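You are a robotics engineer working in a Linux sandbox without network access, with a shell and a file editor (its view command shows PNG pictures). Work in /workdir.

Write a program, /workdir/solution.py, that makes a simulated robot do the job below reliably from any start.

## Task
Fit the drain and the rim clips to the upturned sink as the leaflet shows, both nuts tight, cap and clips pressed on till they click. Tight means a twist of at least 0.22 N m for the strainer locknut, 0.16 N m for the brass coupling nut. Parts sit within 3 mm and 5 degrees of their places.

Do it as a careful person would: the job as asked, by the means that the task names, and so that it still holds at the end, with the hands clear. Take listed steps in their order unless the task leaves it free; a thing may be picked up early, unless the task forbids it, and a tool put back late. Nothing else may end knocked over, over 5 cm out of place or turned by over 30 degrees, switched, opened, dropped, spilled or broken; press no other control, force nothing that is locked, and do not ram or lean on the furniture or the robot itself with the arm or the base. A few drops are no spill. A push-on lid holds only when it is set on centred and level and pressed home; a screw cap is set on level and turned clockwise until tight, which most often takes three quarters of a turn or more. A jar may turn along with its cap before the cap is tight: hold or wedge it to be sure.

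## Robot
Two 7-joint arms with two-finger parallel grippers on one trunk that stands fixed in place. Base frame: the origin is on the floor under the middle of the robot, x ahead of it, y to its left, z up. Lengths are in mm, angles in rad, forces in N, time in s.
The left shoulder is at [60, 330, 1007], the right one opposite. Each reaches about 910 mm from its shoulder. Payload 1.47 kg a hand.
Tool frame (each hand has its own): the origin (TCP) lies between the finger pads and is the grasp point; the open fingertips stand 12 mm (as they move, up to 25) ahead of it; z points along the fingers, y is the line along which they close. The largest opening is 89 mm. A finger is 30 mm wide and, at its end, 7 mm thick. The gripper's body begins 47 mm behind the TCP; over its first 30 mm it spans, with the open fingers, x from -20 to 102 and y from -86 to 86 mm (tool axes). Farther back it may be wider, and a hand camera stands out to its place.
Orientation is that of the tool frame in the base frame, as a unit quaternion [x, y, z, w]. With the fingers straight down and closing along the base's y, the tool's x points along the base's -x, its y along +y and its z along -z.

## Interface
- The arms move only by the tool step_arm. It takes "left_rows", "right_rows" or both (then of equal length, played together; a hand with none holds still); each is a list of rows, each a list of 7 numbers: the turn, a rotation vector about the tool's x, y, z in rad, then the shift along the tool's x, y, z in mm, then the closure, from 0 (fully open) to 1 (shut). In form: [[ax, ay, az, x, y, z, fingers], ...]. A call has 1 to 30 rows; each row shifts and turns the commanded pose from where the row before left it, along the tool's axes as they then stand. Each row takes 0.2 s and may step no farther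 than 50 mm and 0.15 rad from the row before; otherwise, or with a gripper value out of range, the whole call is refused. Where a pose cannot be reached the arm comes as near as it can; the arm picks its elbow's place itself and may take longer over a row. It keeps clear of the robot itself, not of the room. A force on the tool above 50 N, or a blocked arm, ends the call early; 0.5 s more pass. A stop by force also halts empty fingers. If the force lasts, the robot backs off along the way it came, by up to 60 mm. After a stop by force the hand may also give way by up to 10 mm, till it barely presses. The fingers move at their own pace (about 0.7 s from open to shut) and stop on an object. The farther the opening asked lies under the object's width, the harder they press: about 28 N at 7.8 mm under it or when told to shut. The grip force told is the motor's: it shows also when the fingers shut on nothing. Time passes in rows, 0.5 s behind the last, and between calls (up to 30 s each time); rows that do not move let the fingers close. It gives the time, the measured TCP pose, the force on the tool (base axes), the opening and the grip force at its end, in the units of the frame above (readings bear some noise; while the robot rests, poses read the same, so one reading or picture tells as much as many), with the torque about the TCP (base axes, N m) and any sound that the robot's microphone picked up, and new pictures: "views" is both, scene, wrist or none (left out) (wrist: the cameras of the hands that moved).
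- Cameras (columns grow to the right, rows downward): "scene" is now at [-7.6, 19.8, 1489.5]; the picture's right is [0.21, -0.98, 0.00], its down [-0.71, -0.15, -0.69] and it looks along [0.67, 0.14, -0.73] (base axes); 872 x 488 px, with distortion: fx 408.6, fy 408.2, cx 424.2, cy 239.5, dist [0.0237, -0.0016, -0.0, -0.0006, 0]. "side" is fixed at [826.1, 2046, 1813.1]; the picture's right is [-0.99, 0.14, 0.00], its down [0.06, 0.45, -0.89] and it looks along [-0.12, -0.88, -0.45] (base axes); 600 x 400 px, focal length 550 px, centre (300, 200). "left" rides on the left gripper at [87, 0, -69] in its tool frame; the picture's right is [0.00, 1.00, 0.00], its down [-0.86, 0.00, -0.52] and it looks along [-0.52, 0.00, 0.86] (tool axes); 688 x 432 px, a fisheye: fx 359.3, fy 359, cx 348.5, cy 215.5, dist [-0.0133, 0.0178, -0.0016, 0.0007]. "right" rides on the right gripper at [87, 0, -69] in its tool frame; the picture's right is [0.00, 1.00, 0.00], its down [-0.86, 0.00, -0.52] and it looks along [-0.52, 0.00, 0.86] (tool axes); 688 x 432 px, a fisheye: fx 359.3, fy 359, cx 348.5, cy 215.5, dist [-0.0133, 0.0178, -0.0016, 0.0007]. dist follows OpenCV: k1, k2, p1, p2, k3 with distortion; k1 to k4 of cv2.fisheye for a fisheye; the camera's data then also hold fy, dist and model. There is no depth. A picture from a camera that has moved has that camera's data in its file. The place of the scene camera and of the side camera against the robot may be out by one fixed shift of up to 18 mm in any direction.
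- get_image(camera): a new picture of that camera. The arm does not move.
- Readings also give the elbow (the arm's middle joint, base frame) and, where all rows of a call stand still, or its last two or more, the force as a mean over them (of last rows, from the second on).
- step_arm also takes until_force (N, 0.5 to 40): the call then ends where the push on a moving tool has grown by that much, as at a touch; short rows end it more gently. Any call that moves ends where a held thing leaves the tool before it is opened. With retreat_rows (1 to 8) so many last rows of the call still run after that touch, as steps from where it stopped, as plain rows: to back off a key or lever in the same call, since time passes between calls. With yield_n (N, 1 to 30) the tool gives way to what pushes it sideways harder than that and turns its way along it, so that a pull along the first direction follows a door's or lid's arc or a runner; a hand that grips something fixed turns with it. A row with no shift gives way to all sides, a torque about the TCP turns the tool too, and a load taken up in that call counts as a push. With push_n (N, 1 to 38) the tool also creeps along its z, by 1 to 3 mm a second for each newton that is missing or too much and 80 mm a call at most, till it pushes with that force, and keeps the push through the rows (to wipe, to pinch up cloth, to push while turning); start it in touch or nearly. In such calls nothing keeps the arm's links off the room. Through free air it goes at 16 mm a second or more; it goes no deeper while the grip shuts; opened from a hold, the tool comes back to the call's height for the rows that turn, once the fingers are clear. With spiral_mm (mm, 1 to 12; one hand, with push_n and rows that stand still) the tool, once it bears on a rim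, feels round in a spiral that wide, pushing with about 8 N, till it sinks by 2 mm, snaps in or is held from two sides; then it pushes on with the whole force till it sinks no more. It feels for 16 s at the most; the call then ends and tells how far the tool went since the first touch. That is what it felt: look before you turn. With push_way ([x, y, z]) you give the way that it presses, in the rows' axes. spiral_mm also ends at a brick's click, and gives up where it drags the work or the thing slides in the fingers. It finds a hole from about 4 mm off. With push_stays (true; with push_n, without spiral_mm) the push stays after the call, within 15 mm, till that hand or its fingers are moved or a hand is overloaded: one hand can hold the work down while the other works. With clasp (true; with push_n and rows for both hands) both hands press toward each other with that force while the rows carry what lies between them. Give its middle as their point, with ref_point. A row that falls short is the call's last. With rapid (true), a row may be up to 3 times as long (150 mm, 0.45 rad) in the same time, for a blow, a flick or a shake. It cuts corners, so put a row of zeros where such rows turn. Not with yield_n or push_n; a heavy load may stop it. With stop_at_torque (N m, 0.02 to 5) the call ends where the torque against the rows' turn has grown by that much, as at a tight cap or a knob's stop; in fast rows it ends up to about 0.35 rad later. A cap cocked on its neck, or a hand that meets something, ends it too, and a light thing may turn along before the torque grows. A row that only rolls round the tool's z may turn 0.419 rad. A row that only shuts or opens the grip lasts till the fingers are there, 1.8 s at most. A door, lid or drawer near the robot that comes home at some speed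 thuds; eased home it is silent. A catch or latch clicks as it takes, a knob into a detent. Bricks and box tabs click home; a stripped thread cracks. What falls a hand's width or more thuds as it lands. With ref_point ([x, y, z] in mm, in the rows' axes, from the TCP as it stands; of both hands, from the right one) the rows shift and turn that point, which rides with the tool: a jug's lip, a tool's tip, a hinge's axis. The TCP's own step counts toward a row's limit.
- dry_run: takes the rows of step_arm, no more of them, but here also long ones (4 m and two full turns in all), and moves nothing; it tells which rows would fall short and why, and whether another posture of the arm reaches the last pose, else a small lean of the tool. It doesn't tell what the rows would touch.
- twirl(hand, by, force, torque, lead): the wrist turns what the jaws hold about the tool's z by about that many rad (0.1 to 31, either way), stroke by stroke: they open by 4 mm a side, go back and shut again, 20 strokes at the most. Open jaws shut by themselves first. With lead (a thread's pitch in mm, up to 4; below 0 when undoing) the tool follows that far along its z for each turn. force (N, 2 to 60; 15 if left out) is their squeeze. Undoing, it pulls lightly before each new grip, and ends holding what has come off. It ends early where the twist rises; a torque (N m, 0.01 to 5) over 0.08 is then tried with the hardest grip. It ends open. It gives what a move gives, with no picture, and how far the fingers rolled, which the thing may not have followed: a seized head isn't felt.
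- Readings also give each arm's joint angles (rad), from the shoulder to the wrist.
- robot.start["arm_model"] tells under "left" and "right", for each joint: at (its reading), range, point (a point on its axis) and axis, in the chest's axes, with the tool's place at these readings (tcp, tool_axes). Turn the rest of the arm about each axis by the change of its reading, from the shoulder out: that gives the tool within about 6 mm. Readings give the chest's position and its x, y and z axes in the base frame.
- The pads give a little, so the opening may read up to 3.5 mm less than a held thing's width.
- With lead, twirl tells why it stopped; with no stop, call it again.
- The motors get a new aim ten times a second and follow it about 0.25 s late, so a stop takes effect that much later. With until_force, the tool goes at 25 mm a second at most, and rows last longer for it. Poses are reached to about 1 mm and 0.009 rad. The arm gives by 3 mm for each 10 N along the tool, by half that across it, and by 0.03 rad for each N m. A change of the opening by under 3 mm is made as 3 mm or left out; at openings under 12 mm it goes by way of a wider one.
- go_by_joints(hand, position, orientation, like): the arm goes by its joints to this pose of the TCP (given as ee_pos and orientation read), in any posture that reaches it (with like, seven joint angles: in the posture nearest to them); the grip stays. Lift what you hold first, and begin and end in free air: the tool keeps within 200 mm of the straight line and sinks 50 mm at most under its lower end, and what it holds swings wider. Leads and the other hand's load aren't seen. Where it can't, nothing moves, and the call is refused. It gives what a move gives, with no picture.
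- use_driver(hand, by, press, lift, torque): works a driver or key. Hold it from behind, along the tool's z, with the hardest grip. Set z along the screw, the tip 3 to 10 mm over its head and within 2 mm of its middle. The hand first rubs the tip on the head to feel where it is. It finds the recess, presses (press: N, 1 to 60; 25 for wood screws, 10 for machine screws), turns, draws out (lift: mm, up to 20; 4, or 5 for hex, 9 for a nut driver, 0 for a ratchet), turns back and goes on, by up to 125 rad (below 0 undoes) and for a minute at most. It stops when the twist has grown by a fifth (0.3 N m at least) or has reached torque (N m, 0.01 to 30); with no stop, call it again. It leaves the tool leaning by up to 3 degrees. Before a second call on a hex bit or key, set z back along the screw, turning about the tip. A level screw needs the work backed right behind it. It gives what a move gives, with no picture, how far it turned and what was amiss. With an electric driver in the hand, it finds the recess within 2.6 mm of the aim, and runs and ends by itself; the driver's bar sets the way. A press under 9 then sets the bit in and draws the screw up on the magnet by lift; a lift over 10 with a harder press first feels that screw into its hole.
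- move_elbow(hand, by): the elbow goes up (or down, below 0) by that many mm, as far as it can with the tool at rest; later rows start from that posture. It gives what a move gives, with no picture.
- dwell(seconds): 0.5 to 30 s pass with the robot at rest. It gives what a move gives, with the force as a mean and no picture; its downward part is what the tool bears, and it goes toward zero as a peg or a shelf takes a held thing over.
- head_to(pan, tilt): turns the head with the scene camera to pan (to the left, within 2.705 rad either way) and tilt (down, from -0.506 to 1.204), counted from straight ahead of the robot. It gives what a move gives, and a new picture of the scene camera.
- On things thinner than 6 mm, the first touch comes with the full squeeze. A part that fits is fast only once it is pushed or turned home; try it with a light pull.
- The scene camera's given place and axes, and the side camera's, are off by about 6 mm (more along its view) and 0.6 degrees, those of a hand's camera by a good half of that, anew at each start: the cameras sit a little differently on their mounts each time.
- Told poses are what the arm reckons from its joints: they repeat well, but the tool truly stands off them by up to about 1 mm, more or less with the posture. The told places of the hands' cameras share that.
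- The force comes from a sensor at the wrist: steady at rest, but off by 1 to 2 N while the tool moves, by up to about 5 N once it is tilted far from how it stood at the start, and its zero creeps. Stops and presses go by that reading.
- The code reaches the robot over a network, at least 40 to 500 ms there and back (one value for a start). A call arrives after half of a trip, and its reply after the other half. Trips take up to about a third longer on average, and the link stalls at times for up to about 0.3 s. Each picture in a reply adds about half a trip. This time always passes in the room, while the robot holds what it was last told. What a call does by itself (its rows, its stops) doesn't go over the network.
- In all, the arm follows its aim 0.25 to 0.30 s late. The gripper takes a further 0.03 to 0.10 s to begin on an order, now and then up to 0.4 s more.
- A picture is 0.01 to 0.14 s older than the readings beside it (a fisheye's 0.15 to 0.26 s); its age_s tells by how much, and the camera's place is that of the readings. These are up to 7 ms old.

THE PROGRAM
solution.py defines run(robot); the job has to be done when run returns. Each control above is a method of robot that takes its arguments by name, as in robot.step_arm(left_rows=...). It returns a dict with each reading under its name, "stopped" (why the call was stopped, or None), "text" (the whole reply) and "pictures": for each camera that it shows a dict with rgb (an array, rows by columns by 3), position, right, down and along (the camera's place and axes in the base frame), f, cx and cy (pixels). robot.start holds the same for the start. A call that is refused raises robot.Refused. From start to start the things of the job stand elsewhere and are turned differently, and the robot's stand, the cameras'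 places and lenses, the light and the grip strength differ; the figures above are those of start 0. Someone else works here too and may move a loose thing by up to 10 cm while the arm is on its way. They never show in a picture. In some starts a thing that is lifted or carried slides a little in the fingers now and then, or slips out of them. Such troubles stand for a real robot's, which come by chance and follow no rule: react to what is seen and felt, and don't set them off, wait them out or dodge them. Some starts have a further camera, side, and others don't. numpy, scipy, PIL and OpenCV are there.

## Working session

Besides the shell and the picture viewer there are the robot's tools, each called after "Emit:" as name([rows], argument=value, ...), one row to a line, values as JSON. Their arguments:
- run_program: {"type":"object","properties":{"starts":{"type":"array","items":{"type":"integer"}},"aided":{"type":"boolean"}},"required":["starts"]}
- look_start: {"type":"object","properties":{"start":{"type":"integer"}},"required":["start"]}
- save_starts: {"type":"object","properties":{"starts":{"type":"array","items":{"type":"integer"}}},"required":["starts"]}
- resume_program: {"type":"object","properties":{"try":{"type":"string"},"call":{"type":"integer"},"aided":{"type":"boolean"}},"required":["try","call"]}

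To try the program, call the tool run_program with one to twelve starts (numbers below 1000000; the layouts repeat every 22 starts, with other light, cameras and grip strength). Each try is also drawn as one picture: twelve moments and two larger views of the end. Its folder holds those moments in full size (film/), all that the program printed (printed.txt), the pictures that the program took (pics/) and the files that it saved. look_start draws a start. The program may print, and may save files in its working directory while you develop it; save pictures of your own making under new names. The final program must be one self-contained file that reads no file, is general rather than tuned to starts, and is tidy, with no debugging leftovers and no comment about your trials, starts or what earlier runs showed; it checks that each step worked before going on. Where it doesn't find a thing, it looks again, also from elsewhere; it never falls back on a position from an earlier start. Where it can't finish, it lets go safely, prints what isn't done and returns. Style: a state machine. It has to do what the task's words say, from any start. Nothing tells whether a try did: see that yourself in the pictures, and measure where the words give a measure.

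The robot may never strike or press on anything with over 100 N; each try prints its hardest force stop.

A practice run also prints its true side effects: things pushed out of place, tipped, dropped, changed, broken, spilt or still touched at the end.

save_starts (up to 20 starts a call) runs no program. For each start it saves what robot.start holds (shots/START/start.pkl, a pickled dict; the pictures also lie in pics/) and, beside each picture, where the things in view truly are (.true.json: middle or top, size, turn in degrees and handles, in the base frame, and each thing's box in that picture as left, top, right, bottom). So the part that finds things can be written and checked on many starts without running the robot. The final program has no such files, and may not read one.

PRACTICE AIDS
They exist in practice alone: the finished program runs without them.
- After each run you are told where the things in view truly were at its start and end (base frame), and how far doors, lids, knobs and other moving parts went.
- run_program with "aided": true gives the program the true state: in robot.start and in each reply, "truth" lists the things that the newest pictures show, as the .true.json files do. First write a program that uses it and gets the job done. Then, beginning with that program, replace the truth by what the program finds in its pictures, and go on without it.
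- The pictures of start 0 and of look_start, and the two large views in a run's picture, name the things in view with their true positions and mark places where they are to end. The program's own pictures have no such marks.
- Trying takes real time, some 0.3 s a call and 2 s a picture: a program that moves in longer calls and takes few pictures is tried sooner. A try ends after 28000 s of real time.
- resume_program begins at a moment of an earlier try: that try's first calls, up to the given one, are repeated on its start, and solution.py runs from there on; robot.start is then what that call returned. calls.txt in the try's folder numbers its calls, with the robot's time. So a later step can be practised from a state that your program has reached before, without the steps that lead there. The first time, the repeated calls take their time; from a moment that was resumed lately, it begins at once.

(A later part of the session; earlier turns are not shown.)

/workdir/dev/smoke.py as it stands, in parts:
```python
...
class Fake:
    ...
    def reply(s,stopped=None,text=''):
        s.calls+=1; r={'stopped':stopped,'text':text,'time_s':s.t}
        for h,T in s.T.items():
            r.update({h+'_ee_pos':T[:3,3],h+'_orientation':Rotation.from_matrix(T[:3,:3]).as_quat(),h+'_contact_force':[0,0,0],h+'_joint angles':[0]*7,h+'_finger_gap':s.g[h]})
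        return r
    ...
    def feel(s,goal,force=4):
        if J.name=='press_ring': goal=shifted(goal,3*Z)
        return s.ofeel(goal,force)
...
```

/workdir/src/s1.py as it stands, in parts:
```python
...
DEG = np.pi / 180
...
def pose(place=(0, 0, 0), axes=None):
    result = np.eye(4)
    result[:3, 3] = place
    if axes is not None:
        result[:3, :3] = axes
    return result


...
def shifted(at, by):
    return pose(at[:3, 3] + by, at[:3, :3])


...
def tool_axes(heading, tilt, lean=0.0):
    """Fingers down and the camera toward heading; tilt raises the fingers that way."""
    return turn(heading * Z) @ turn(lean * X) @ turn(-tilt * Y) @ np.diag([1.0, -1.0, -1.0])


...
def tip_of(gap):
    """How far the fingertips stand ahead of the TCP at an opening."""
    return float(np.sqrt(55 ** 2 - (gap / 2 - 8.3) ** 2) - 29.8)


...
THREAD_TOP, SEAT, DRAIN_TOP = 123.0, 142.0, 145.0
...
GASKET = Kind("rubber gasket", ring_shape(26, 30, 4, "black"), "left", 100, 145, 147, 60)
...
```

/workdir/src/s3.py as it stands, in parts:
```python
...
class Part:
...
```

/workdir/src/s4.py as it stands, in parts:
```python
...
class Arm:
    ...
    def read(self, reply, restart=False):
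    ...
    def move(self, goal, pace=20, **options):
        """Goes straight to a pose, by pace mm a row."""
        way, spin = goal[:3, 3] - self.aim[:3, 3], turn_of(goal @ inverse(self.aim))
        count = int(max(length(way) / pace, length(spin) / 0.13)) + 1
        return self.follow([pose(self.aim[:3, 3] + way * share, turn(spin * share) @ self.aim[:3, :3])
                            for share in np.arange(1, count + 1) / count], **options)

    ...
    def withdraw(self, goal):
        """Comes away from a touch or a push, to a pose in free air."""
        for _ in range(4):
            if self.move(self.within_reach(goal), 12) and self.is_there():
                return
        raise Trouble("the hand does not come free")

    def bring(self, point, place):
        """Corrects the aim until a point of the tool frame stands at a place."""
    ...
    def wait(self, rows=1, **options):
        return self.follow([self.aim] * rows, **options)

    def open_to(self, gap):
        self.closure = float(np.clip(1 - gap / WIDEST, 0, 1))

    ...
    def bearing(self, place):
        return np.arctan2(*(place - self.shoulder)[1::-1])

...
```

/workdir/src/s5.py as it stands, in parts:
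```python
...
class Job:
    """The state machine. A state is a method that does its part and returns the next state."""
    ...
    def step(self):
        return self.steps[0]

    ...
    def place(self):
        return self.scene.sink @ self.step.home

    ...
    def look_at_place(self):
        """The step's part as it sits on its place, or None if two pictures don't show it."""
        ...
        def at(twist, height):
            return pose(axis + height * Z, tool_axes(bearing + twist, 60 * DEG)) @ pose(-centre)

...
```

```bash
cd /workdir && cat dev/hooks.py dev/e11.py dev/mk.sh dev/smoke.py dev/lib.py; for s in 1 13 18 2 27 35 4 40 5 7 8 9; do echo == $s; grep -a -E "^R|fitted|gasket" runs/017_start$s/printed.txt | cut -c1-170 | head -0; done
```

```text
# ================= development hooks
import pickle as _pk, time as _tm, traceback as _tb
np.set_printoptions(precision=1, suppress=True, linewidth=220)
_LOOKS, _JOB, STOP_AT, TIME_CAP = [], [], -1, 1700
_NAMES = {'gasket': GASKET, 'fiber': FIBRE, 'locknut': LOCKNUT, 'washer': WASHER, 'chrome': TAILPIECE, 'brass': BRASS_NUT, 'cap': CAP, 'clip': CLIP}
def _kind(o):
    return next((v for k, v in _NAMES.items() if k in o['name']), None)
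def _ang(T): return '%d/%d/%d' % tuple(np.round(tool_angles(T) / DEG))
def _err(part):
    t = [o for o in (_LOOKS[-1]['truth'] or []) if _kind(o) is part.kind] if _LOOKS else []
    if not t: return ''
    o = min(t, key=lambda o: length(o['centre'] - part.middle))
    return 'err %s tilt %s' % (part.middle - o['centre'], o.get('tilt'))
def _say(part): return 'None' if part is None else '%s %s sl %.0f sc %.2f %s' % (part.kind.name, part.middle, slant(part.at) / DEG, part.score, _err(part))
def _wrap(owner, name, after):
    old = getattr(owner, name)
    def new(*a, **k):
        r = old(*a, **k); after(r, *a, **k); return r
    new.__name__ = name; setattr(owner, name, new)
def _looked(view, arm):
    J = _JOB[0]
    _LOOKS.append(dict(n=len(_LOOKS), hand=arm.hand, tool=view.tool, gap=view.gap, mount=arm.mount, state=J.state_name, time=arm.reply['time_s'],
        pic={**view.picture, 'rgb': cv2.imencode('.jpg', view.picture['rgb'], [cv2.IMWRITE_JPEG_QUALITY, 97])[1]}, truth=arm.reply.get('truth'),
        sink=J.scene.sink, board=J.scene.board, fitted=[(p.kind.name, p.at) for p in J.scene.fitted], loose=[(p.kind.name, p.at) for p in J.scene.loose],
        held=arm.held and arm.held.at, kind=J.step.kind.name, home=J.step.home, part=J.part and J.part.at))
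    print('   look', len(_LOOKS) - 1, arm.hand[0], arm.at[:3, 3], _ang(arm.at), 'q', arm.joints[[2, 4, 5, 6]])
_wrap(Arm, 'look', _looked)
_wrap(Scene, 'study', lambda r, *a: print('   study', _say(r)))
_wrap(Scene, 'on_place', lambda r, *a: print('   on_place', _say(r)))
_wrap(Scene, 'survey', lambda r, s, *a: print('   survey', '; '.join('%s %s %.2f' % (p.kind.name[:6], p.middle[:2], p.score) for p in s.loose)))
_wrap(Scene, 'sight', lambda r, s, *a: print('   sight', r, s.sink[:3, 3], '%.1f' % (turn_of(s.sink)[2] / DEG), [o['centre'] for o in (_LOOKS[-1]['truth'] or []) if 'bar sink' in o['name']]))
_wrap(Arm, 'feel', lambda r, a, *b: print('   feel left %.1f' % r, a.at[:3, 3], 'f', a.force, 'part' if a.held else '', apply(a.at, a.held.at[:3, 3]) - [0, 0, 752] if a.held else ''))
_wrap(Arm, 'shut', lambda r, a, w: print('   shut', w, a.gap, *(((a.at - a.aim)[:3, 3], a.joints[[2, 4, 5, 6]]) if _JOB[0].state_name == 'wind_nut' else ())))
_wrap(Job, 'unwind', lambda r, j, a, b: print('   unwind', a.hand, a.at[:3, 3], a.joints))
_wrap(Arm, 'push', lambda r, a, f, w: print('   push', f, unit(w) * 10, a.at[:3, 3], 'f', a.force, 'gap', a.gap, 'clicks', a.clicks))
_wrap(Arm, 'press', lambda r, a, f, d: print('   press', f, '%.1f' % d, r, a.at[:3, 3], 'clicks', a.clicks))
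_old_fih = find_in_hand
def find_in_hand(view, kind, expected):
    r = _old_fih(view, kind, expected)
    if r is not None:
        ch = inverse(view.tool) @ r.at @ inverse(expected) @ view.tool
        print('   in hand', _say(r), 'slid', (r.middle - apply(expected, kind.middle)) @ view.tool[:3, :3], turn_of(ch) / DEG)
    return r
_old_there = Arm.is_there
def _there(a):
    miss = (a.at - a.aim)[:3, 3]; r = _old_there(a)
    if not r: print('   not there', miss, a.joints)
    return r
Arm.is_there = _there
_old_read = Arm.read
def _read(self, reply, restart=False):
    heard = [l for l in reply['text'].splitlines() if not l.startswith(('left_', 'right_', 'chest', 'head', 'time_s', 'right j', 'left j', 'stopped')) or l.startswith('heard')]
    st = reply.get('stopped')
    if heard or (st and 'as much as was asked' not in st): print('   >', reply['time_s'], str(heard or '')[:200], (st or '')[:150])
    _old_read(self, reply, restart)
Arm.read = _read
def _run(self):
    _JOB.append(self); state = self.first if hasattr(self, 'first') else self.locate
    try:
        while state:
            self.state_name = state.__name__
            print('%.0f %s' % (max(a.reply['time_s'] for a in self.arms.values()), state.__name__),
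                  *((self.arm.hand, _ang(self.part.at @ self.hold.grip.tool), 'w', self.hold.grip.width, 'c %.1f' % self.hold.cost, 'stage' if self.staging is not None else '') if state == self.approach else ()))
            try:
                state = self.watched(state())
                if len(self.steps) <= STOP_AT or max(a.reply['time_s'] for a in self.arms.values()) > TIME_CAP: break
            except (Trouble, self.robot.Refused) as trouble:
                print('!!', end=' '); state = self.after(trouble, state)
    except Exception:
        print(_tb.format_exc()[-900:])
    finally:
        _pk.dump(_LOOKS, open('looks.pkl', 'wb'))
        print('\n' + ' ' * 1500 + '\nEND', max(a.reply['time_s'] for a in self.arms.values()), 'left:', [s.kind.name for s in self.steps])
Job.run = _run

STOP_AT, TIME_CAP = 10, 130
def press_ring(self):
    v = int(self.robot.start['pictures']['left']['rgb'].sum()) % 4
    arm, kind, gap = self.arm, self.step.kind, (52.5, 52.5, 55, 54)[v]
    tips, top = tip_of(gap) * Z, self.place[:3, 3] + kind.height * Z
    tool = pose(top + tips, tool_axes(arm.bearing(top), 0))
    over = shifted(tool, (self.part.at[2, 3] - self.place[2, 3] + 8) * Z)
    arm.open_to(gap)
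    arm.move(over)
    arm.bring(tips, apply(over, tips))
    arm.feel(shifted(arm.aim, (tool - over)[:3, 3] - 3 * Z))
    print('V', v, 'gap', arm.gap, 'ring off', ((self.part.at - self.place)[:3, 3] @ tool[:3, :3]))
    t0 = np.array(arm.reply['left_wrist_torque'])
    def say():
        print('     R', (arm.at - tool)[:3, 3] @ tool[:3, :3], 'f', arm.force @ tool[:3, :3], 't', 100 * (np.array(arm.reply['left_wrist_torque']) - t0) @ tool[:3, :3], 'gap', arm.gap)
    def left(): return arm.at[2, 3] - tip_of(arm.gap) - top[2]
    if v in (1, 2):
        old = arm.move
        arm.move = lambda *a, **k: (old(*a, **k), say())[0]
        arm.press(36, left() - 1); del arm.move
    else:
        for force in (12, 20, 28, 36):
            if v == 0: arm.wait(6, push_n=force)
            else:
                at = arm.aim
                arm.follow([turned(at, a * 0.13 * Z, at[:3, 3]) for a in (0, 1, 2, 3, 2, 1, 0, -1, -2, -3, -2, -1, 0)], push_n=force)
            say(); arm.aim = arm.at
            if left() < 1.2: break
    rest = left()
    arm.open_to(70)
    arm.withdraw(shifted(tool, (DRAIN_TOP - kind.home) * Z))
    self.step.fast = abs(rest) < 2
    if not self.step.fast:
        raise Trouble("it does not go down")
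    return self.inspect
Job.press_ring = press_ring
#!/bin/sh
cd /workdir; cat src/s[0-9].py "$@" > solution.py; python3 -m py_compile solution.py && wc -l solution.py
exec(open('/workdir/dev/lib.py').read())
class Fake:
    class Refused(Exception): pass
    def __init__(s,n):
        s.start=pickle.load(open(f'/workdir/shots/{n}/start.pkl','rb')); s.t=0; s.calls=0; s.minslack=1e9
        s.T={h:pose(s.start[h+'_ee_pos'],Rotation.from_quat(s.start[h+'_orientation']).as_matrix()) for h in('left','right')}; s.g={h:88.8 for h in s.T}; s.n=0
    def reply(s,stopped=None,text=''):
        s.calls+=1; r={'stopped':stopped,'text':text,'time_s':s.t}
        for h,T in s.T.items():
            r.update({h+'_ee_pos':T[:3,3],h+'_orientation':Rotation.from_matrix(T[:3,:3]).as_quat(),h+'_contact_force':[0,0,0],h+'_joint angles':[0]*7,h+'_finger_gap':s.g[h]})
        return r
    def go_by_joints(s,hand,position,orientation,like): s.T[hand]=pose(position,Rotation.from_quat(orientation).as_matrix()); s.t+=4; return s.reply()
    def twirl(s,hand,**k): s.t+=100; s.T[hand]=shifted(s.T[hand],-Z*0); return s.reply('torque')
    def step_arm(s,left_rows=None,right_rows=None,ref_point=(0,0,0),rapid=False,**k):
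        h='left' if left_rows else 'right'; rows=left_rows or right_rows; assert 1<=len(rows)<=30; import json; json.dumps([rows,k,list(ref_point)]); a=J.arms[h]
        for r in rows:
            st=pose(np.add(r[3:6],ref_point),turn(r[:3]))@pose(-np.array(ref_point,float)); m=3 if rapid else 1
            assert length(st[:3,3])<=50*m and length(r[:3])<=0.15*m,(r,J.name); s.T[h]=s.T[h]@st; s.t+=0.2
            sl=a.slack(s.T[h])
            if sl<0: print('   slack %.0f'%sl,J.name,J.step.kind.name if J.steps else '')
            if J.name in('carry','search','approach','set_down','finish','plan') and J.scene.loose:
                pass
        s.t+=0.65; g=88.8*(1-rows[-1][6]); s.g[h]=g if not s.width or g>s.width else s.width
        if 'stop_at_torque' in k: s.n+=1; return s.reply('torque' if s.n>8 or J.name=='wind_locknut' else None)
        return s.reply(text='heard: snap' if 'push_n' in k and J.name=='press_home' else '')
    width=0
for n in eval(sys.argv[1]):
    TS=truth_scene(n); F=Fake(n); J=Job(F); t0=time.time()
    Arm.look=lambda s: (s.wait(),type('V',(),{'tool':s.at}))[1]
    find_sink=lambda v: TS.sink
    def survey(s,view,kinds,sites,tipped):
        for p in TS.loose:
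            if p.kind in kinds and min(np.linalg.norm(sites[:,:2]-p.middle[:2],axis=1))<30 and p not in s.loose and not getattr(p,'seen',0): s.loose.append(p); p.seen=1
    Scene.survey=survey; Scene.study=lambda s,v,p:p; Scene.sight=lambda *a:True
    Scene.on_place=lambda s,v,k,h:Part(k,shifted(s.sink@h,Z*(0 if J.step.fast or k in(WASHER,FIBRE) else 3)))
    find_in_hand=lambda v,k,e:Part(k,e)
    if not hasattr(Arm,'oshut'): Arm.oshut=Arm.shut; Arm.olet=Arm.let_go; Arm.ofeel=Arm.feel
    def shut(s,w): F.width=w; s.oshut(w)
    def let(s,g): F.width=0; s.olet(g)
    def feel(s,goal,force=4):
        if J.name=='press_ring': goal=shifted(goal,3*Z)
        return s.ofeel(goal,force)
    Arm.shut,Arm.let_go,Arm.feel=shut,let,feel; Arm.press=lambda s,f,d:-Z; Job.shove=lambda s,t:0
    state=J.locate; log=[]
    while state:
        J.name=state.__name__; log.append('%s %.0f'%(J.name,F.t))
        try: state=state()
        except Trouble as e: state=J.after(e,state)
    if len(sys.argv)>2: print(', '.join(log))
    print(n,'sim %.0f calls %d cpu %.0f'%(F.t,F.calls,time.time()-t0),flush=True)
import pickle,glob,time,sys
for n in sorted(glob.glob('/workdir/src/s[0-9].py')): exec(compile(open(n).read(),n,'exec'))
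from PIL import Image
np.set_printoptions(precision=2, suppress=True, linewidth=200)
_m={}
def load(s,run='010'):
    D=pickle.load(open(f'/workdir/runs/{run}_start{s}/pics.pkl','rb')); M={}
    for d in D:
        T=pose(d['p'],d['R'])
        if d['hand'] not in M: M[d['hand']]=find_mount(View(d['pic'],T,d['gap'],np.zeros(6)))
        d['mount']=M[d['hand']]; d['view']=View(d['pic'],T,d['gap'],M[d['hand']])
    return D
NAMES={'gasket':GASKET,'fiber':FIBRE,'locknut':LOCKNUT,'washer':WASHER,'chrome':TAILPIECE,'brass':BRASS_NUT,'cap':CAP,'clip':CLIP}
def kind_of(o):
    for k,v in NAMES.items():
        if k in o['name']: return v
def draw(view,items,at=None,half=60,k=3,others=(),text=''):
    c=view.project(np.asarray(at,float)); x0,y0=int(c[0]-half),int(c[1]-half)
    M=np.array([[k,0,-k*x0+(k-1)/2],[0,k,-k*y0+(k-1)/2]],float); n=int(2*half*k)
    im=cv2.warpAffine(view.picture['rgb'],M,(n,n),flags=cv2.INTER_CUBIC); im=(255*(im/255.)**0.8).astype(np.uint8)
    for (sh,T),col in zip(items,[(0,255,0),(255,0,255),(0,255,255),(255,255,0)]*9):
        P,_=view.outline(sh,T,list(others)+[i for i in items if i[1] is not T])
        for u in (view.project(P)-[x0,y0])*k+(k-1)/2: cv2.circle(im,tuple(np.round(u*16).astype(int)),14,col,-1,cv2.LINE_AA,4)
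    im=im[::-1,::-1].copy(); cv2.putText(im,text,(3,12),0,0.42,(255,255,0),1); return im
def tile(ims,cols,out='/tmp/a.png'):
    h=max(i.shape[0] for i in ims); w=max(i.shape[1] for i in ims)
    W=np.zeros((h*((len(ims)+cols-1)//cols),w*cols,3),np.uint8)
    for k,i in enumerate(ims): W[(k//cols)*h:(k//cols)*h+i.shape[0],(k%cols)*w:(k%cols)*w+i.shape[1]]=i
    Image.fromarray(W).save(out)
STARTS=(0,1,2,3,4,5,7,8,13,15,18,21)
def cy_of(D):
    return [o for o in D[0]['rep']['truth'] if 'bar sink' in o['name']][0]['centre'][1]
class FakeRobot:
    start=pickle.load(open('/workdir/shots/0/start.pkl','rb'))
def truth_things(s):
    import json
    T={}
    for f in glob.glob(f'/workdir/shots/{s}/pics/*.true.json'):
        j=json.load(open(f)); j=j['things'] if isinstance(j,dict) else j
        for o in j: T[o['name'],tuple(o['centre'])]=o
    return list(T.values())
def truth_scene(s):
    T=truth_things(s)
    cy=([o['centre'][1] for o in T if 'board' in o['name'] or 'bar sink' in o['name']]+[o['centre'][1]-215 for o in T if kind_of(o) in(GASKET,LOCKNUT)]+[o['centre'][1]-307 for o in T if kind_of(o) in(FIBRE,WASHER)])[0]
    S=Scene(pose([710,cy,752]))
    for k,c in((GASKET,(590,215)),(FIBRE,(590,307)),(LOCKNUT,(685,215)),(WASHER,(685,307)),(CAP,(590,-215)),(BRASS_NUT,(590,-307)),(TAILPIECE,(685,-215))):
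        if not any(kind_of(o) is k for o in T): S.loose.append(Part(k,S.settled(k,np.array([c[0],c[1]+cy,760.]),np.eye(3))))
    for o in T:
        k=kind_of(o)
        if not k: continue
        c=np.array(o['centre'],float); ax=np.eye(3)
        if k is CLIP:
            ax=turn(Z*o['yaw']*DEG)@turn(Y*np.pi/2)@turn(Z*np.pi/2) if o['tilt']>45 else np.eye(3)
            if o['tilt']>45 and c[2]<757: ax=turn(old_slope(S,k,c))@ax
        S.loose.append(Part(k,S.settled(k,c,ax)))
    return S
def looks(run):
    L=pickle.load(open(f'/workdir/runs/{run}/looks.pkl','rb'))
    for d in L:
        d['pic']['rgb']=cv2.imdecode(d['pic']['rgb'],1)
        d['view']=View(d['pic'],d['tool'],d['gap'],d['mount'])
        if abs(d['home'][1,3])==134: d['home']=shifted(d['home'],Y*np.sign(d['home'][1,3]))
    return L
KINDS={k.name:k for k in DRAIN_PARTS+[CLIP]}
def scene_of(d):
    S=Scene(d['board']); S.sink=d['sink']; S.fitted=[Part(KINDS[n],a) for n,a in d['fitted']]; S.loose=[Part(KINDS[n],a) for n,a in d['loose']]; return S
def old_slope(self, kind, place):
    around = circle(kind.radius, 0, 3)[:, :3]
    rise = self.ground(place + around)[1] @ around * 2 / (around ** 2).sum()
    return unit(np.cross(rise, Z)) * np.arctan(min(0.85 * length(rise), 0.6))
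== 1
== 13
== 18
== 2
== 27
== 35
== 4
== 40
== 5
== 7
== 8
== 9
```

```bash
cd /workdir && for s in 1 13 18 2 27 35 4 40 5 7 8 9; do echo == $s; grep -a -E "^ +R |^V|fitted|!!|on_place|feel left" runs/017_start$s/printed.txt | cut -c1-150 | sed -n '3,22p'; done | head -230
```

```text
== 1
   on_place rubber gasket [710.1 129.6 874.5] sl 2 sc 0.81 err [-0.9  0.6 -0.5] tilt 2
   feel left 24.2 [710.7 130.3 899.4] f [-0.5  0.3  0.7]  
V 0 gap 52.8 ring off [ -0.2   0.5 -20.5]
     R [  0.4  -0.9 -18.5] f [ -3.5  -0.7 -10.6] t [-3.4 -4.2  0. ] gap 53.6
     R [ 0.4 -0.8 -3.4] f [ -3.6  -0.4 -10.3] t [ 0.1 -3.2  2. ] gap 53.6
     R [ 0.4 -0.8  1.2] f [-13.1  -0.3 -27.7] t [ -2.1 -33.9   0. ] gap 56.4
   on_place rubber gasket [710.5 129.9 853.8] sl 1 sc 0.77 err [-0.5  0.9 -0.2] tilt 0
rubber gasket fitted
== 13
   on_place rubber gasket [710.8  81.3 874.5] sl 2 sc 0.81 err [-0.2  1.3 -0.5] tilt 2
   feel left 22.5 [711.2  79.8 898.6] f [-0.3 -0.1  0.5]  
V 0 gap 52.8 ring off [ -0.6  -0.7 -20.5]
     R [  0.8  -0.  -18.3] f [-1.7 -0.2 -9.3] t [-1.2 -6.  -1. ] gap 53.2
     R [ 1.4  0.6 -9.3] f [-1.2 -0.2 -9.8] t [-4.9 -9.9  2. ] gap 54.8
     R [1.4 0.4 1.1] f [-10.2  -0.5 -25.4] t [  6.1 -34.5   0. ] gap 55.2
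   on_place rubber gasket [711.8  80.9 852.6] sl 3 sc 0.77 err [ 0.8  0.9 -1.4] tilt 0
rubber gasket fitted
== 18
   on_place rubber gasket [710.  129.9 875.2] sl 3 sc 0.79 err [-1.  -0.1  1.2] tilt 2
   feel left 24.6 [709.8 131.  899.9] f [ 0.1 -0.1  1.1]  
V 1 gap 52.7 ring off [  0.3   0.2 -21.2]
     R [ -0.1  -0.4 -21.2] f [-1.8  0.  -5.3] t [-9.3 -9.7  6. ] gap 53.1
     R [ -0.1  -0.3 -20.6] f [-3.   0.6 -9.5] t [-6.8 -8.4  9. ] gap 53.5
     R [ -0.   -0.8 -20. ] f [ -3.   -0.1 -13.5] t [-4.6 -4.9  1. ] gap 54.0
     R [ -0.1  -1.2 -16.2] f [  1.   -0.  -14.1] t [-4.5  2.4  0. ] gap 54.4
     R [  0.2  -0.9 -11.9] f [  0.6  -0.5 -14.4] t [-5.1  0.5  0. ] gap 54.4
     R [ 0.3 -1.  -8. ] f [  0.3  -0.1 -14.3] t [-5.5  5.9  0. ] gap 54.4
     R [ 0.4 -0.9 -3.3] f [  0.3   0.2 -14.2] t [-2.9  0.9  0. ] gap 54.4
     R [-0.1 -0.7 -0.4] f [  1.1  -0.1 -15.3] t [-8.3  3.6 -2. ] gap 54.4
     R [-0.1 -0.3 -1.7] f [-0.8 -0.1 -2.3] t [4.6 4.9 0. ] gap 50.4
   on_place rubber gasket [710.2 129.9 854.9] sl 0 sc 0.80 err [-0.8 -0.1  0.9] tilt 0
rubber gasket fitted
== 2
   on_place rubber gasket [710.7 130.6 874.7] sl 5 sc 0.75 err [-0.3  0.6 -0.3] tilt 4
   feel left 25.7 [710.9 129.7 900.9] f [-0.4  0.4  0.9]  
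V 0 gap 52.8 ring off [  0.   -0.9 -20.7]
     R [  0.8   1.7 -21.3] f [ -3.    1.4 -11.4] t [-14.3 -22.8   0. ] gap 54.3
     R [  0.7   2.2 -20.8] f [ -6.9   1.6 -19.7] t [ -4.2 -37.4  -2. ] gap 55.7
     R [  0.9   3.4 -18. ] f [-13.2   2.6 -27.6] t [-11.2 -49.9  -5. ] gap 58.1
     R [ 3.1  0.7 -7.7] f [ -4.5   0.1 -23.6] t [ 39.  -29.8 -19. ] gap 57.6
!! rubber gasket, press_ring: it does not go down
   on_place rubber gasket [710.7 130.  866.4] sl 5 sc 0.68 err [-0.3  0.  -2.6] tilt 12
   feel left 23.0 [710.5 129.3 897.5] f [-0.2 -0.1  0.1]  
V 0 gap 52.8 ring off [ -0.4   0.1 -12.4]
     R [  0.6  -0.3 -12. ] f [-1.6  0.1 -8.9] t [ -3.2 -13.7  -5. ] gap 50.4
     R [  0.5  -0.2 -12. ] f [ -8.9   0.  -20.5] t [  0.  -27.2  -3. ] gap 50.4
     R [  0.7  -0.3 -11.6] f [-12.   -0.1 -27.4] t [ -6.1 -36.8  -6. ] gap 50.4
     R [ 3.4 -0.5 -2. ] f [ -6.9  -0.1 -28.3] t [ -4.4 -27.9  -8. ] gap 50.4
   on_place rubber gasket [712.2 129.8 852.6] sl 3 sc 0.74 err [ 0.2 -0.2 -2.4] tilt 1
rubber gasket fitted
== 27
   on_place rubber gasket [709.7 179.1 875.3] sl 2 sc 0.80 err [-0.3  0.1 -0.7] tilt 2
   feel left 24.4 [711.  180.1 900. ] f [-0.4  0.   0.7]  
V 1 gap 52.8 ring off [ -0.6   0.8 -21.3]
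     R [  0.5  -0.6 -21.7] f [-2.7  0.3 -5.3] t [-0.9 -3.9  0. ] gap 53.3
     R [  0.2  -0.8 -20.9] f [-3.1 -0.3 -9.7] t [ -0.3 -10.2   1. ] gap 53.6
     R [  0.2  -0.7 -19.3] f [ -2.8  -0.3 -12.7] t [ -0.  -13.3  -2. ] gap 54.1
     R [  0.5  -0.5 -14.4] f [ -3.1  -0.3 -12.8] t [-1.8 -7.8  0. ] gap 54.1
     R [-0.  -0.6 -8.4] f [  0.1  -0.4 -11. ] t [-2.5  2.6 -1. ] gap 53.6
     R [ 0.1 -0.5 -4.7] f [ -0.7  -0.1 -11.1] t [-4.3 -1.   0. ] gap 53.6
     R [ 0.6 -0.5 -0.4] f [ -1.6  -0.1 -11.9] t [-2.3 -5.6  0. ] gap 54.1
     R [-0.1  0.3 -1.1] f [-0.8  0.2 -2.6] t [-6.2 -4.7  1. ] gap 50.4
   on_place rubber gasket [710.2 179.5 855. ] sl 1 sc 0.75 err [-0.8  0.5 -0. ] tilt 0
rubber gasket fitted
== 35
   on_place rubber gasket [708.5  81.1 875.5] sl 4 sc 0.71 err [-0.5  0.1 -0.5] tilt 4
   feel left 25.8 [709.8  79.6 900.4] f [-0.2  0.6  1.1]  
V 3 gap 54.0 ring off [ -1.8  -0.8 -21.5]
     R [ 2.8  0.6 -7. ] f [ 4.1  0.3 -7.9] t [21.2 -0.7 20. ] gap 55.5
     R [ 0.8 -0.2  4.3] f [ -5.9  -0.5 -19.3] t [-15.5 -34.7  63. ] gap 58.5
!! rubber gasket, press_ring: it does not go down
   on_place rubber gasket [703.8  80.  859.7] sl 13 sc 0.80 err [-7.2  1.  -8.3] tilt 15
!! rubber gasket, inspect: it sits askew
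!! rubber gasket, plan: there is no way to get hold of it
!! rubber gasket, plan: there is no way to get hold of it
!! rubber gasket, plan: there is no way to get hold of it
!! rubber gasket, plan: there is no way to get hold of it
!! rubber gasket, plan: there is no way to get hold of it
!! rubber gasket, plan: there is no way to get hold of it
!! rubber gasket, plan: there is no way to get hold of it
== 4
   on_place rubber gasket [709.4 128.7 874.5] sl 2 sc 0.84 err [-0.6  0.7 -1.5] tilt 3
   feel left 24.4 [710.5 130.2 899.1] f [0.1 0.5 1. ]  
V 2 gap 55.3 ring off [ -0.5   1.  -20.5]
     R [  0.2  -0.9 -20.9] f [-0.1 -0.7 -4.5] t [ 3.2  0.1 -4. ] gap 55.3
     R [  0.2  -0.8 -20.1] f [-3.8 -1.4 -9.7] t [  9.8 -15.6  -8. ] gap 55.9
     R [  0.2  -1.3 -19.6] f [ -3.1  -1.2 -14. ] t [  9.7  -9.3 -15. ] gap 56.8
     R [-1.2 -1.5 -9.6] f [-0.1 -0.7 -1.3] t [-4.  -6.1 -2. ] gap 54.4
     R [-0.3 -1.  -9.8] f [-3.5 -2.2 -3. ] t [ -7.7 -11.2   1. ] gap 54.7
!! rubber gasket, press_ring: it does not go down
   on_place rubber gasket [708.5 129.  867. ] sl 6 sc 0.58 err [-1.5  1.  -4. ] tilt 17
   feel left 11.8 [710.2 129.7 885.5] f [0.5 0.9 1. ]  
V 2 gap 54.7 ring off [ -1.5   0.6 -13. ]
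     R [-0.1 -0.2 -7.5] f [-2.3 -0.6 -5.4] t [-3.4 -4.2  6. ] gap 55.3
     R [-0.2  0.1 -5.9] f [-1.6 -1.4 -8.1] t [-15.   -7.9   9. ] gap 55.9
     R [-0.2  0.4 -4.8] f [ -3.3  -0.5 -12.3] t [-24.3  -4.    5. ] gap 56.8
     R [-0.1  0.9 -4.6] f [ -2.4   0.2 -16.5] t [-34.1  -2.   -1. ] gap 57.1
     R [-0.2  1.2 -3.8] f [ -2.9   1.3 -20.9] t [-48.2  -7.1  -2. ] gap 58.5
     R [ 0.   1.6 -2.7] f [ -4.7   2.6 -24.9] t [-55.5  -6.9  -1. ] gap 59.2
     R [ 0.1  2.1 -2.3] f [ -3.4   3.2 -28.6] t [-67.4   2.  -19. ] gap 60.4
     R [ 0.2  3.  -1. ] f [ -0.8   4.  -31.8] t [-91.   -6.4 -13. ] gap 62.4
== 40
   on_place rubber gasket [711.1 131.  874.1] sl 2 sc 0.77 err [-0.9 -0.  -1.9] tilt 5
   feel left 25.5 [710.8 130.1 900.5] f [-0.2  0.4  0.7]  
V 2 gap 54.8 ring off [  0.5  -1.4 -20.1]
     R [  0.4   0.3 -22.3] f [-2.8  0.3 -4.2] t [-9.1 -2.4  7. ] gap 55.2
     R [  0.4   1.1 -21.6] f [-1.9  1.6 -8.8] t [-12.3  -2.5   4. ] gap 56.0
     R [  0.6   1.5 -21.2] f [ -4.1   1.8 -14.2] t [-22.6  -8.7  11. ] gap 56.4
     R [  0.5   1.4 -20.8] f [ -3.3   3.2 -17.6] t [-27.   -9.5  16. ] gap 56.4
     R [  0.5   2.3 -20. ] f [ -1.5   3.9 -21.2] t [-29.6  -4.5   4. ] gap 57.6
     R [  0.8   2.4 -18.9] f [ -4.    5.6 -26. ] t [-37.4  -9.4   3. ] gap 58.0
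     R [  0.5   0.6 -12.6] f [  1.2   4.6 -23.2] t [ 36.2 -21.6  11. ] gap 59.2
     R [  0.5  -0.5 -12. ] f [ -2.3   3.3 -28.2] t [ 32.6 -26.8  23. ] gap 60.8
     R [  0.3  -0.6 -11.4] f [ -3.1   2.  -32.6] t [ 67.  -40.5  -9. ] gap 60.8
     R [-0.2 -1.2 -8.1] f [ -4.9   1.  -34.6] t [ 51.8 -39.    7. ] gap 61.2
     R [-0.8 -2.2 -5.1] f [ -2.9  -1.1 -32.3] t [ 62.4 -31.8   9. ] gap 60.0
     R [-1.  -2.9 -2.5] f [ -7.2  -2.3 -36.1] t [ 64.  -30.2   0. ] gap 62.0
     R [-0.5  0.4 -6.8] f [-0.6  0.7 -2.9] t [14.  -2.2 -3. ] gap 54.8
!! rubber gasket, press_ring: it does not go down
   on_place rubber gasket [702.7 131.4 861.3] sl 22 sc 0.82 err [-8.3  0.4 -9.7] tilt 20
!! rubber gasket, inspect: it sits askew
!! rubber gasket, plan: there is no way to get hold of it
== 5
   on_place rubber gasket [710.2 179.7 879.1] sl 7 sc 0.83 err [-0.8  0.7 -0.9] tilt 8
   feel left 25.4 [710.9 179.6 900.2] f [0.1 0.  0.5]  
V 2 gap 54.7 ring off [ -0.4   0.5 -25.2]
     R [  0.5   0.1 -22.2] f [-1.9  0.  -4.8] t [ 0.3 -3.1 -2. ] gap 55.3
     R [  0.6   0.3 -19.4] f [-1.4 -0.2 -7.2] t [ 0.8 -5.3  1. ] gap 55.6
     R [  0.2  -0.  -15. ] f [-0.7  0.1 -6.8] t [-6.7 -2.5  0. ] gap 55.9
     R [  0.5   0.1 -10.3] f [-1.1 -0.3 -7.2] t [-2.3 -5.6  1. ] gap 55.9
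     R [-0.2  0.2 -5.6] f [ 0.3  0.1 -6.7] t [-3.   4.8 -1. ] gap 55.6
     R [ 0.2 -0.1 -1.9] f [-1.  -0.3 -7.8] t [-3.1 -0.3  0. ] gap 55.6
     R [ 0.3 -0.2 -0.2] f [ -2.   -0.8 -11.6] t [ 4.2 -4.   3. ] gap 55.9
     R [ 0.4 -0.4 -0.7] f [ 0.1 -0.4 -1.2] t [-1.3  3.4  0. ] gap 54.7
   on_place rubber gasket [710.4 180.2 854.2] sl 1 sc 0.82 err [0.4 0.2 0.2] tilt 0
rubber gasket fitted
== 7
   on_place rubber gasket [711.6 131.8 874.3] sl 3 sc 0.79 err [-0.4  1.8 -1.7] tilt 4
   feel left 24.3 [710.8 131.1 899.2] f [ 0.6 -0.1  0.4]  
V 2 gap 54.8 ring off [  0.8  -0.7 -20.3]
     R [  0.2   0.3 -21.2] f [-1.5 -0.4 -4.7] t [-7.8 -4.9  0. ] gap 55.2
     R [  0.6   1.1 -19.6] f [-2.   0.3 -9. ] t [-1.2 -3.8  1. ] gap 56.4
     R [  0.4   0.9 -18.1] f [ -1.    0.8 -12.4] t [-10.4  -3.1   0. ] gap 56.8
     R [ -0.6   1.1 -12.7] f [ -1.3   1.2 -11.5] t [14.5  2.9 -3. ] gap 57.2
     R [ -0.1   1.2 -11.9] f [ -3.8   1.5 -15.3] t [23.5 -1.9 -6. ] gap 58.4
     R [ -0.5   0.4 -10.5] f [ -1.7   1.4 -18.1] t [31.5 -6.5 -5. ] gap 58.4
     R [-0.1 -0.2 -9.8] f [ -5.3   0.7 -22.7] t [ 39.2 -12.   -4. ] gap 60.0
     R [-0.2 -0.4 -8.8] f [ -4.1  -0.2 -26.1] t [47.5 -1.9 -2. ] gap 60.8
     R [-0.9 -1.5 -4.2] f [ -5.7  -1.7 -26.7] t [65.6 -4.3 -8. ] gap 59.6
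     R [-0.7 -2.2 -3.7] f [ -4.1  -2.4 -30.4] t [ 80.7  -2.7 -17. ] gap 61.2
     R [-0.8 -3.4 -1.3] f [ -5.1  -4.3 -33. ] t [73.3 -9.8 -7. ] gap 64.0
     R [-0.9 -2.5 -2. ] f [ -4.4  -5.8 -37.1] t [99.8 -5.3 12. ] gap 62.4
     R [-0.4 -0.2 -6.5] f [-3.7 -0.8 -5.8] t [29.4  0.4 -7. ] gap 56.0
!! rubber gasket, press_ring: it does not go down
   on_place rubber gasket [709.3 132.6 862.7] sl 6 sc 0.65 err [-1.7  1.6 -8.3] tilt 20
   feel left 10.8 [710.7 131.4 885.9] f [-0.6 -0.9 -0.6]  
V 2 gap 54.8 ring off [-1.9 -0.6 -8.7]
== 8
   on_place rubber gasket [709.6  81.3 866.9] sl 6 sc 0.68 err [-1.4  0.3 -6.1] tilt 14
   feel left 8.7 [710.9  79.2 883.4] f [ 0.  -0.2  0.3]  
V 2 gap 54.9 ring off [ -1.6  -1.2 -12.9]
     R [ 0.2  0.1 -3.8] f [-1.2  0.2 -3.3] t [10.8 -5.2 -4. ] gap 55.2
     R [ 0.3 -0.9 -3. ] f [-3.9 -0.2 -7.8] t [22.8 -7.7 -8. ] gap 56.1
     R [ 0.1 -1.1 -2.5] f [ -0.8  -1.3 -10.8] t [ 34.5  -7.9 -11. ] gap 56.7
     R [ 0.3 -1.6 -1.7] f [ -3.   -2.3 -15.6] t [49.  -9.2  0. ] gap 57.3
     R [ 0.4 -1.8 -1.2] f [ -2.2  -2.8 -19. ] t [ 66.5 -13.8 -13. ] gap 57.6
     R [ 0.2 -2.  -1. ] f [ -3.4  -4.1 -24. ] t [ 66.8 -12.9  -5. ] gap 58.5
     R [ 0.4 -0.2 -3.7] f [ 0.1  0.5 -2.1] t [10.1 -1.7 -1. ] gap 54.3
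!! rubber gasket, press_ring: it does not go down
   on_place rubber gasket [709.2  81.1 864.3] sl 23 sc 0.78 err [-1.8  0.1 -5.7] tilt 22
!! rubber gasket, inspect: it sits askew
   feel left 0.0 [712.9  86.  882.1] f [ 0.  -0.3  0.1]  
!! rubber gasket, set_down: it slipped out of the fingers
   on_place rubber gasket [708.3  81.  876.5] sl 5 sc 0.56 err [-1.7  0.  -6.5] tilt 15
   feel left 8.1 [710.9  79.4 882.7] f [-0.4 -1.  -0.5]  
V 2 gap 54.9 ring off [ -2.1  -0.9 -22.5]
     R [ 1.  -0.6 -4.8] f [ 0.4  1.8 -2.8] t [0.7 1.9 1. ] gap 54.9
     R [ 1.5 -0.8 -3.8] f [-0.8  0.4 -6.8] t [17.7 -1.5  3. ] gap 55.5
== 9
   on_place rubber gasket [710.7  78.9 872.7] sl 2 sc 0.75 err [-0.3 -0.1 -1.3] tilt 7
   feel left 25.1 [709.8  80.1 899.2] f [-0.1  0.5  0.5]  
V 0 gap 53.1 ring off [  0.9   0.4 -18.7]
     R [  0.7  -0.7 -20.2] f [ -3.1  -0.9 -11.4] t [  3.2 -14.1   5. ] gap 53.5
     R [  1.1  -1.4 -16.7] f [ -5.9  -2.2 -17.1] t [  1.1 -25.1   6. ] gap 54.8
     R [  0.7  -1.1 -15.5] f [-10.9  -2.7 -28.2] t [-11.9 -39.3   6. ] gap 56.1
     R [  1.3  -1.5 -13.6] f [-13.4  -3.3 -35.1] t [-43.6 -60.4  21. ] gap 57.1
!! rubber gasket, press_ring: it does not go down
   on_place rubber gasket [710.1  79.6 864.8] sl 7 sc 0.72 err [-0.9 -0.4 -3.2] tilt 17
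   feel left 24.7 [710.7  79.6 897.7] f [-1.4  0.1  2.7]  
V 0 gap 53.1 ring off [ -0.7  -0.2 -10.8]
     R [ -0.3  -1.6 -18.1] f [ -2.9  -1.1 -11.4] t [10.7 -8.4 -4. ] gap 54.8
     R [ -0.2  -1.9 -15.9] f [ -9.9  -1.3 -19.1] t [ 26.2 -29.4 -19. ] gap 56.1
     R [  0.1  -1.6 -15.4] f [-12.3  -1.7 -27.9] t [  9.1 -43.2 -23. ] gap 55.2
     R [ 0.2  0.  -0.6] f [-1.1 -0.7 -3.3] t [-28.1  -6.3   7. ] gap 50.8
   on_place rubber gasket [711.6  78.1 854.3] sl 0 sc 0.67 err [-0.4  0.1  0.3] tilt 0
rubber gasket fitted
```

```bash
cd /workdir && python3 - <<'E'
import re
h=open('dev/hooks.py').read()
h=h.replace("'left j', 'stopped'))","'left j', 'stopped', 'stops so far', 'Stops so far'))")
open('dev/hooks.py','w').write(h)
E
grep -a -h ">" runs/017_start4/printed.txt | head -8 | cut -c1-250
cat > dev/e12.py <<'E'

STOP_AT, TIME_CAP = 10, 150
def press_ring(self):
    v = int(self.robot.start['pictures']['left']['rgb'].sum()) % 4
    arm, kind = self.arm, self.step.kind
    centre = self.place[:3, 3] - kind.home * Z
    top = kind.home + kind.height
    heading = arm.bearing(centre) + (0, 90, -90)[self.step.presses % 3] * DEG
    self.step.presses += 1
    def tool(height): return pose(centre + (height + tip_of(51)) * Z, tool_axes(heading, 0))
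    def height(): return arm.at[2, 3] - tip_of(arm.gap) - centre[2]
    arm.open_to(60)
    arm.move(tool(150)); arm.bring(np.zeros(3), tool(150)[:3, 3])
    arm.feel(shifted(arm.aim, -14 * Z))
    t0 = np.array(arm.reply['left_wrist_torque']); T = tool(0); log = []
    def say(tag='R'):
        t = 100 * (np.array(arm.reply['left_wrist_torque']) - t0) @ T[:3, :3]
        print('     ' + tag, ((arm.at - T)[:3, 3] @ T[:3, :3])[:2], 'h %.1f' % height(), 'f', arm.force @ T[:3, :3], 't', t, 'gap', arm.gap)
        log.append((arm.gap, arm.force[2], abs(t[0])))
    def press(force, depth):
        old = arm.move
        arm.move = lambda *a, **k: (old(*a, **k), say())[0]
        arm.press(force, depth); del arm.move
    say('A')
    arm.open_to(46.7); arm.wait(2); say('B')
    arm.move(arm.at)
    arm.feel(shifted(arm.aim, (THREAD_TOP - height() - 2) * Z), 5); say('C')
    press(16, height() - THREAD_TOP + 1)
    arm.open_to((51.6, 52.5, 52.0, 51.0)[v]); arm.wait(2); say('D')
    if v == 1:
        press(30, height() - THREAD_TOP + 3)
        arm.open_to(49.3); arm.wait(2); say('E')
    press(32, height() - top - 1)
    rest = height() - top
    print('SUM V', v, 'rest %.1f' % rest, 'max gap,f,t', np.max([l for l in log[2:]], 0))
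    arm.open_to(70)
    arm.withdraw(tool(150))
    self.step.fast = abs(rest) < 2
    if not self.step.fast:
        self.part = Part(kind, self.place)
        return self.press_ring if self.step.presses < 3 else None
    return self.inspect
Job.press_ring = press_ring
_old_inspect = Job.inspect
def inspect(self):
    if self.step.kind is GASKET and not self.step.fast:
        self.part = self.look_at_place()
        return self.press_ring
    return _old_inspect(self)
Job.inspect = inspect
E
dev/mk.sh dev/hooks.py dev/e12.py
```

```text
   > 64.0  stopped in row 1 (left hand): the held thing left the tool; the commanded pose is now the measured one
   > 85.8  stopped in row 3 (left hand): the held thing left the tool; the commanded pose is now the measured one
   > 124.3 ['stops so far: 1, the hardest at 67 N'] stopped in row 17 (left hand): the force on the tool passed its limit at 67 N (the readings are from after the stop); the commanded pose is now the me
   > 126.0 ['stops so far: 1, the hardest at 67 N'] 
   > 127.8 ['stops so far: 2, the hardest at 67 N'] stopped in row 5 (left hand): the force on the tool passed its limit at 61 N (the readings are from after the stop); the commanded pose is now the mea
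   > 129.5 ['stops so far: 2, the hardest at 67 N'] 
   > 131.0 ['stops so far: 3, the hardest at 67 N'] stopped in row 5 (left hand): the force on the tool passed its limit at 62 N (the readings are from after the stop); the commanded pose is now the mea
   > 132.7 ['stops so far: 3, the hardest at 67 N'] 
1928 solution.py
```

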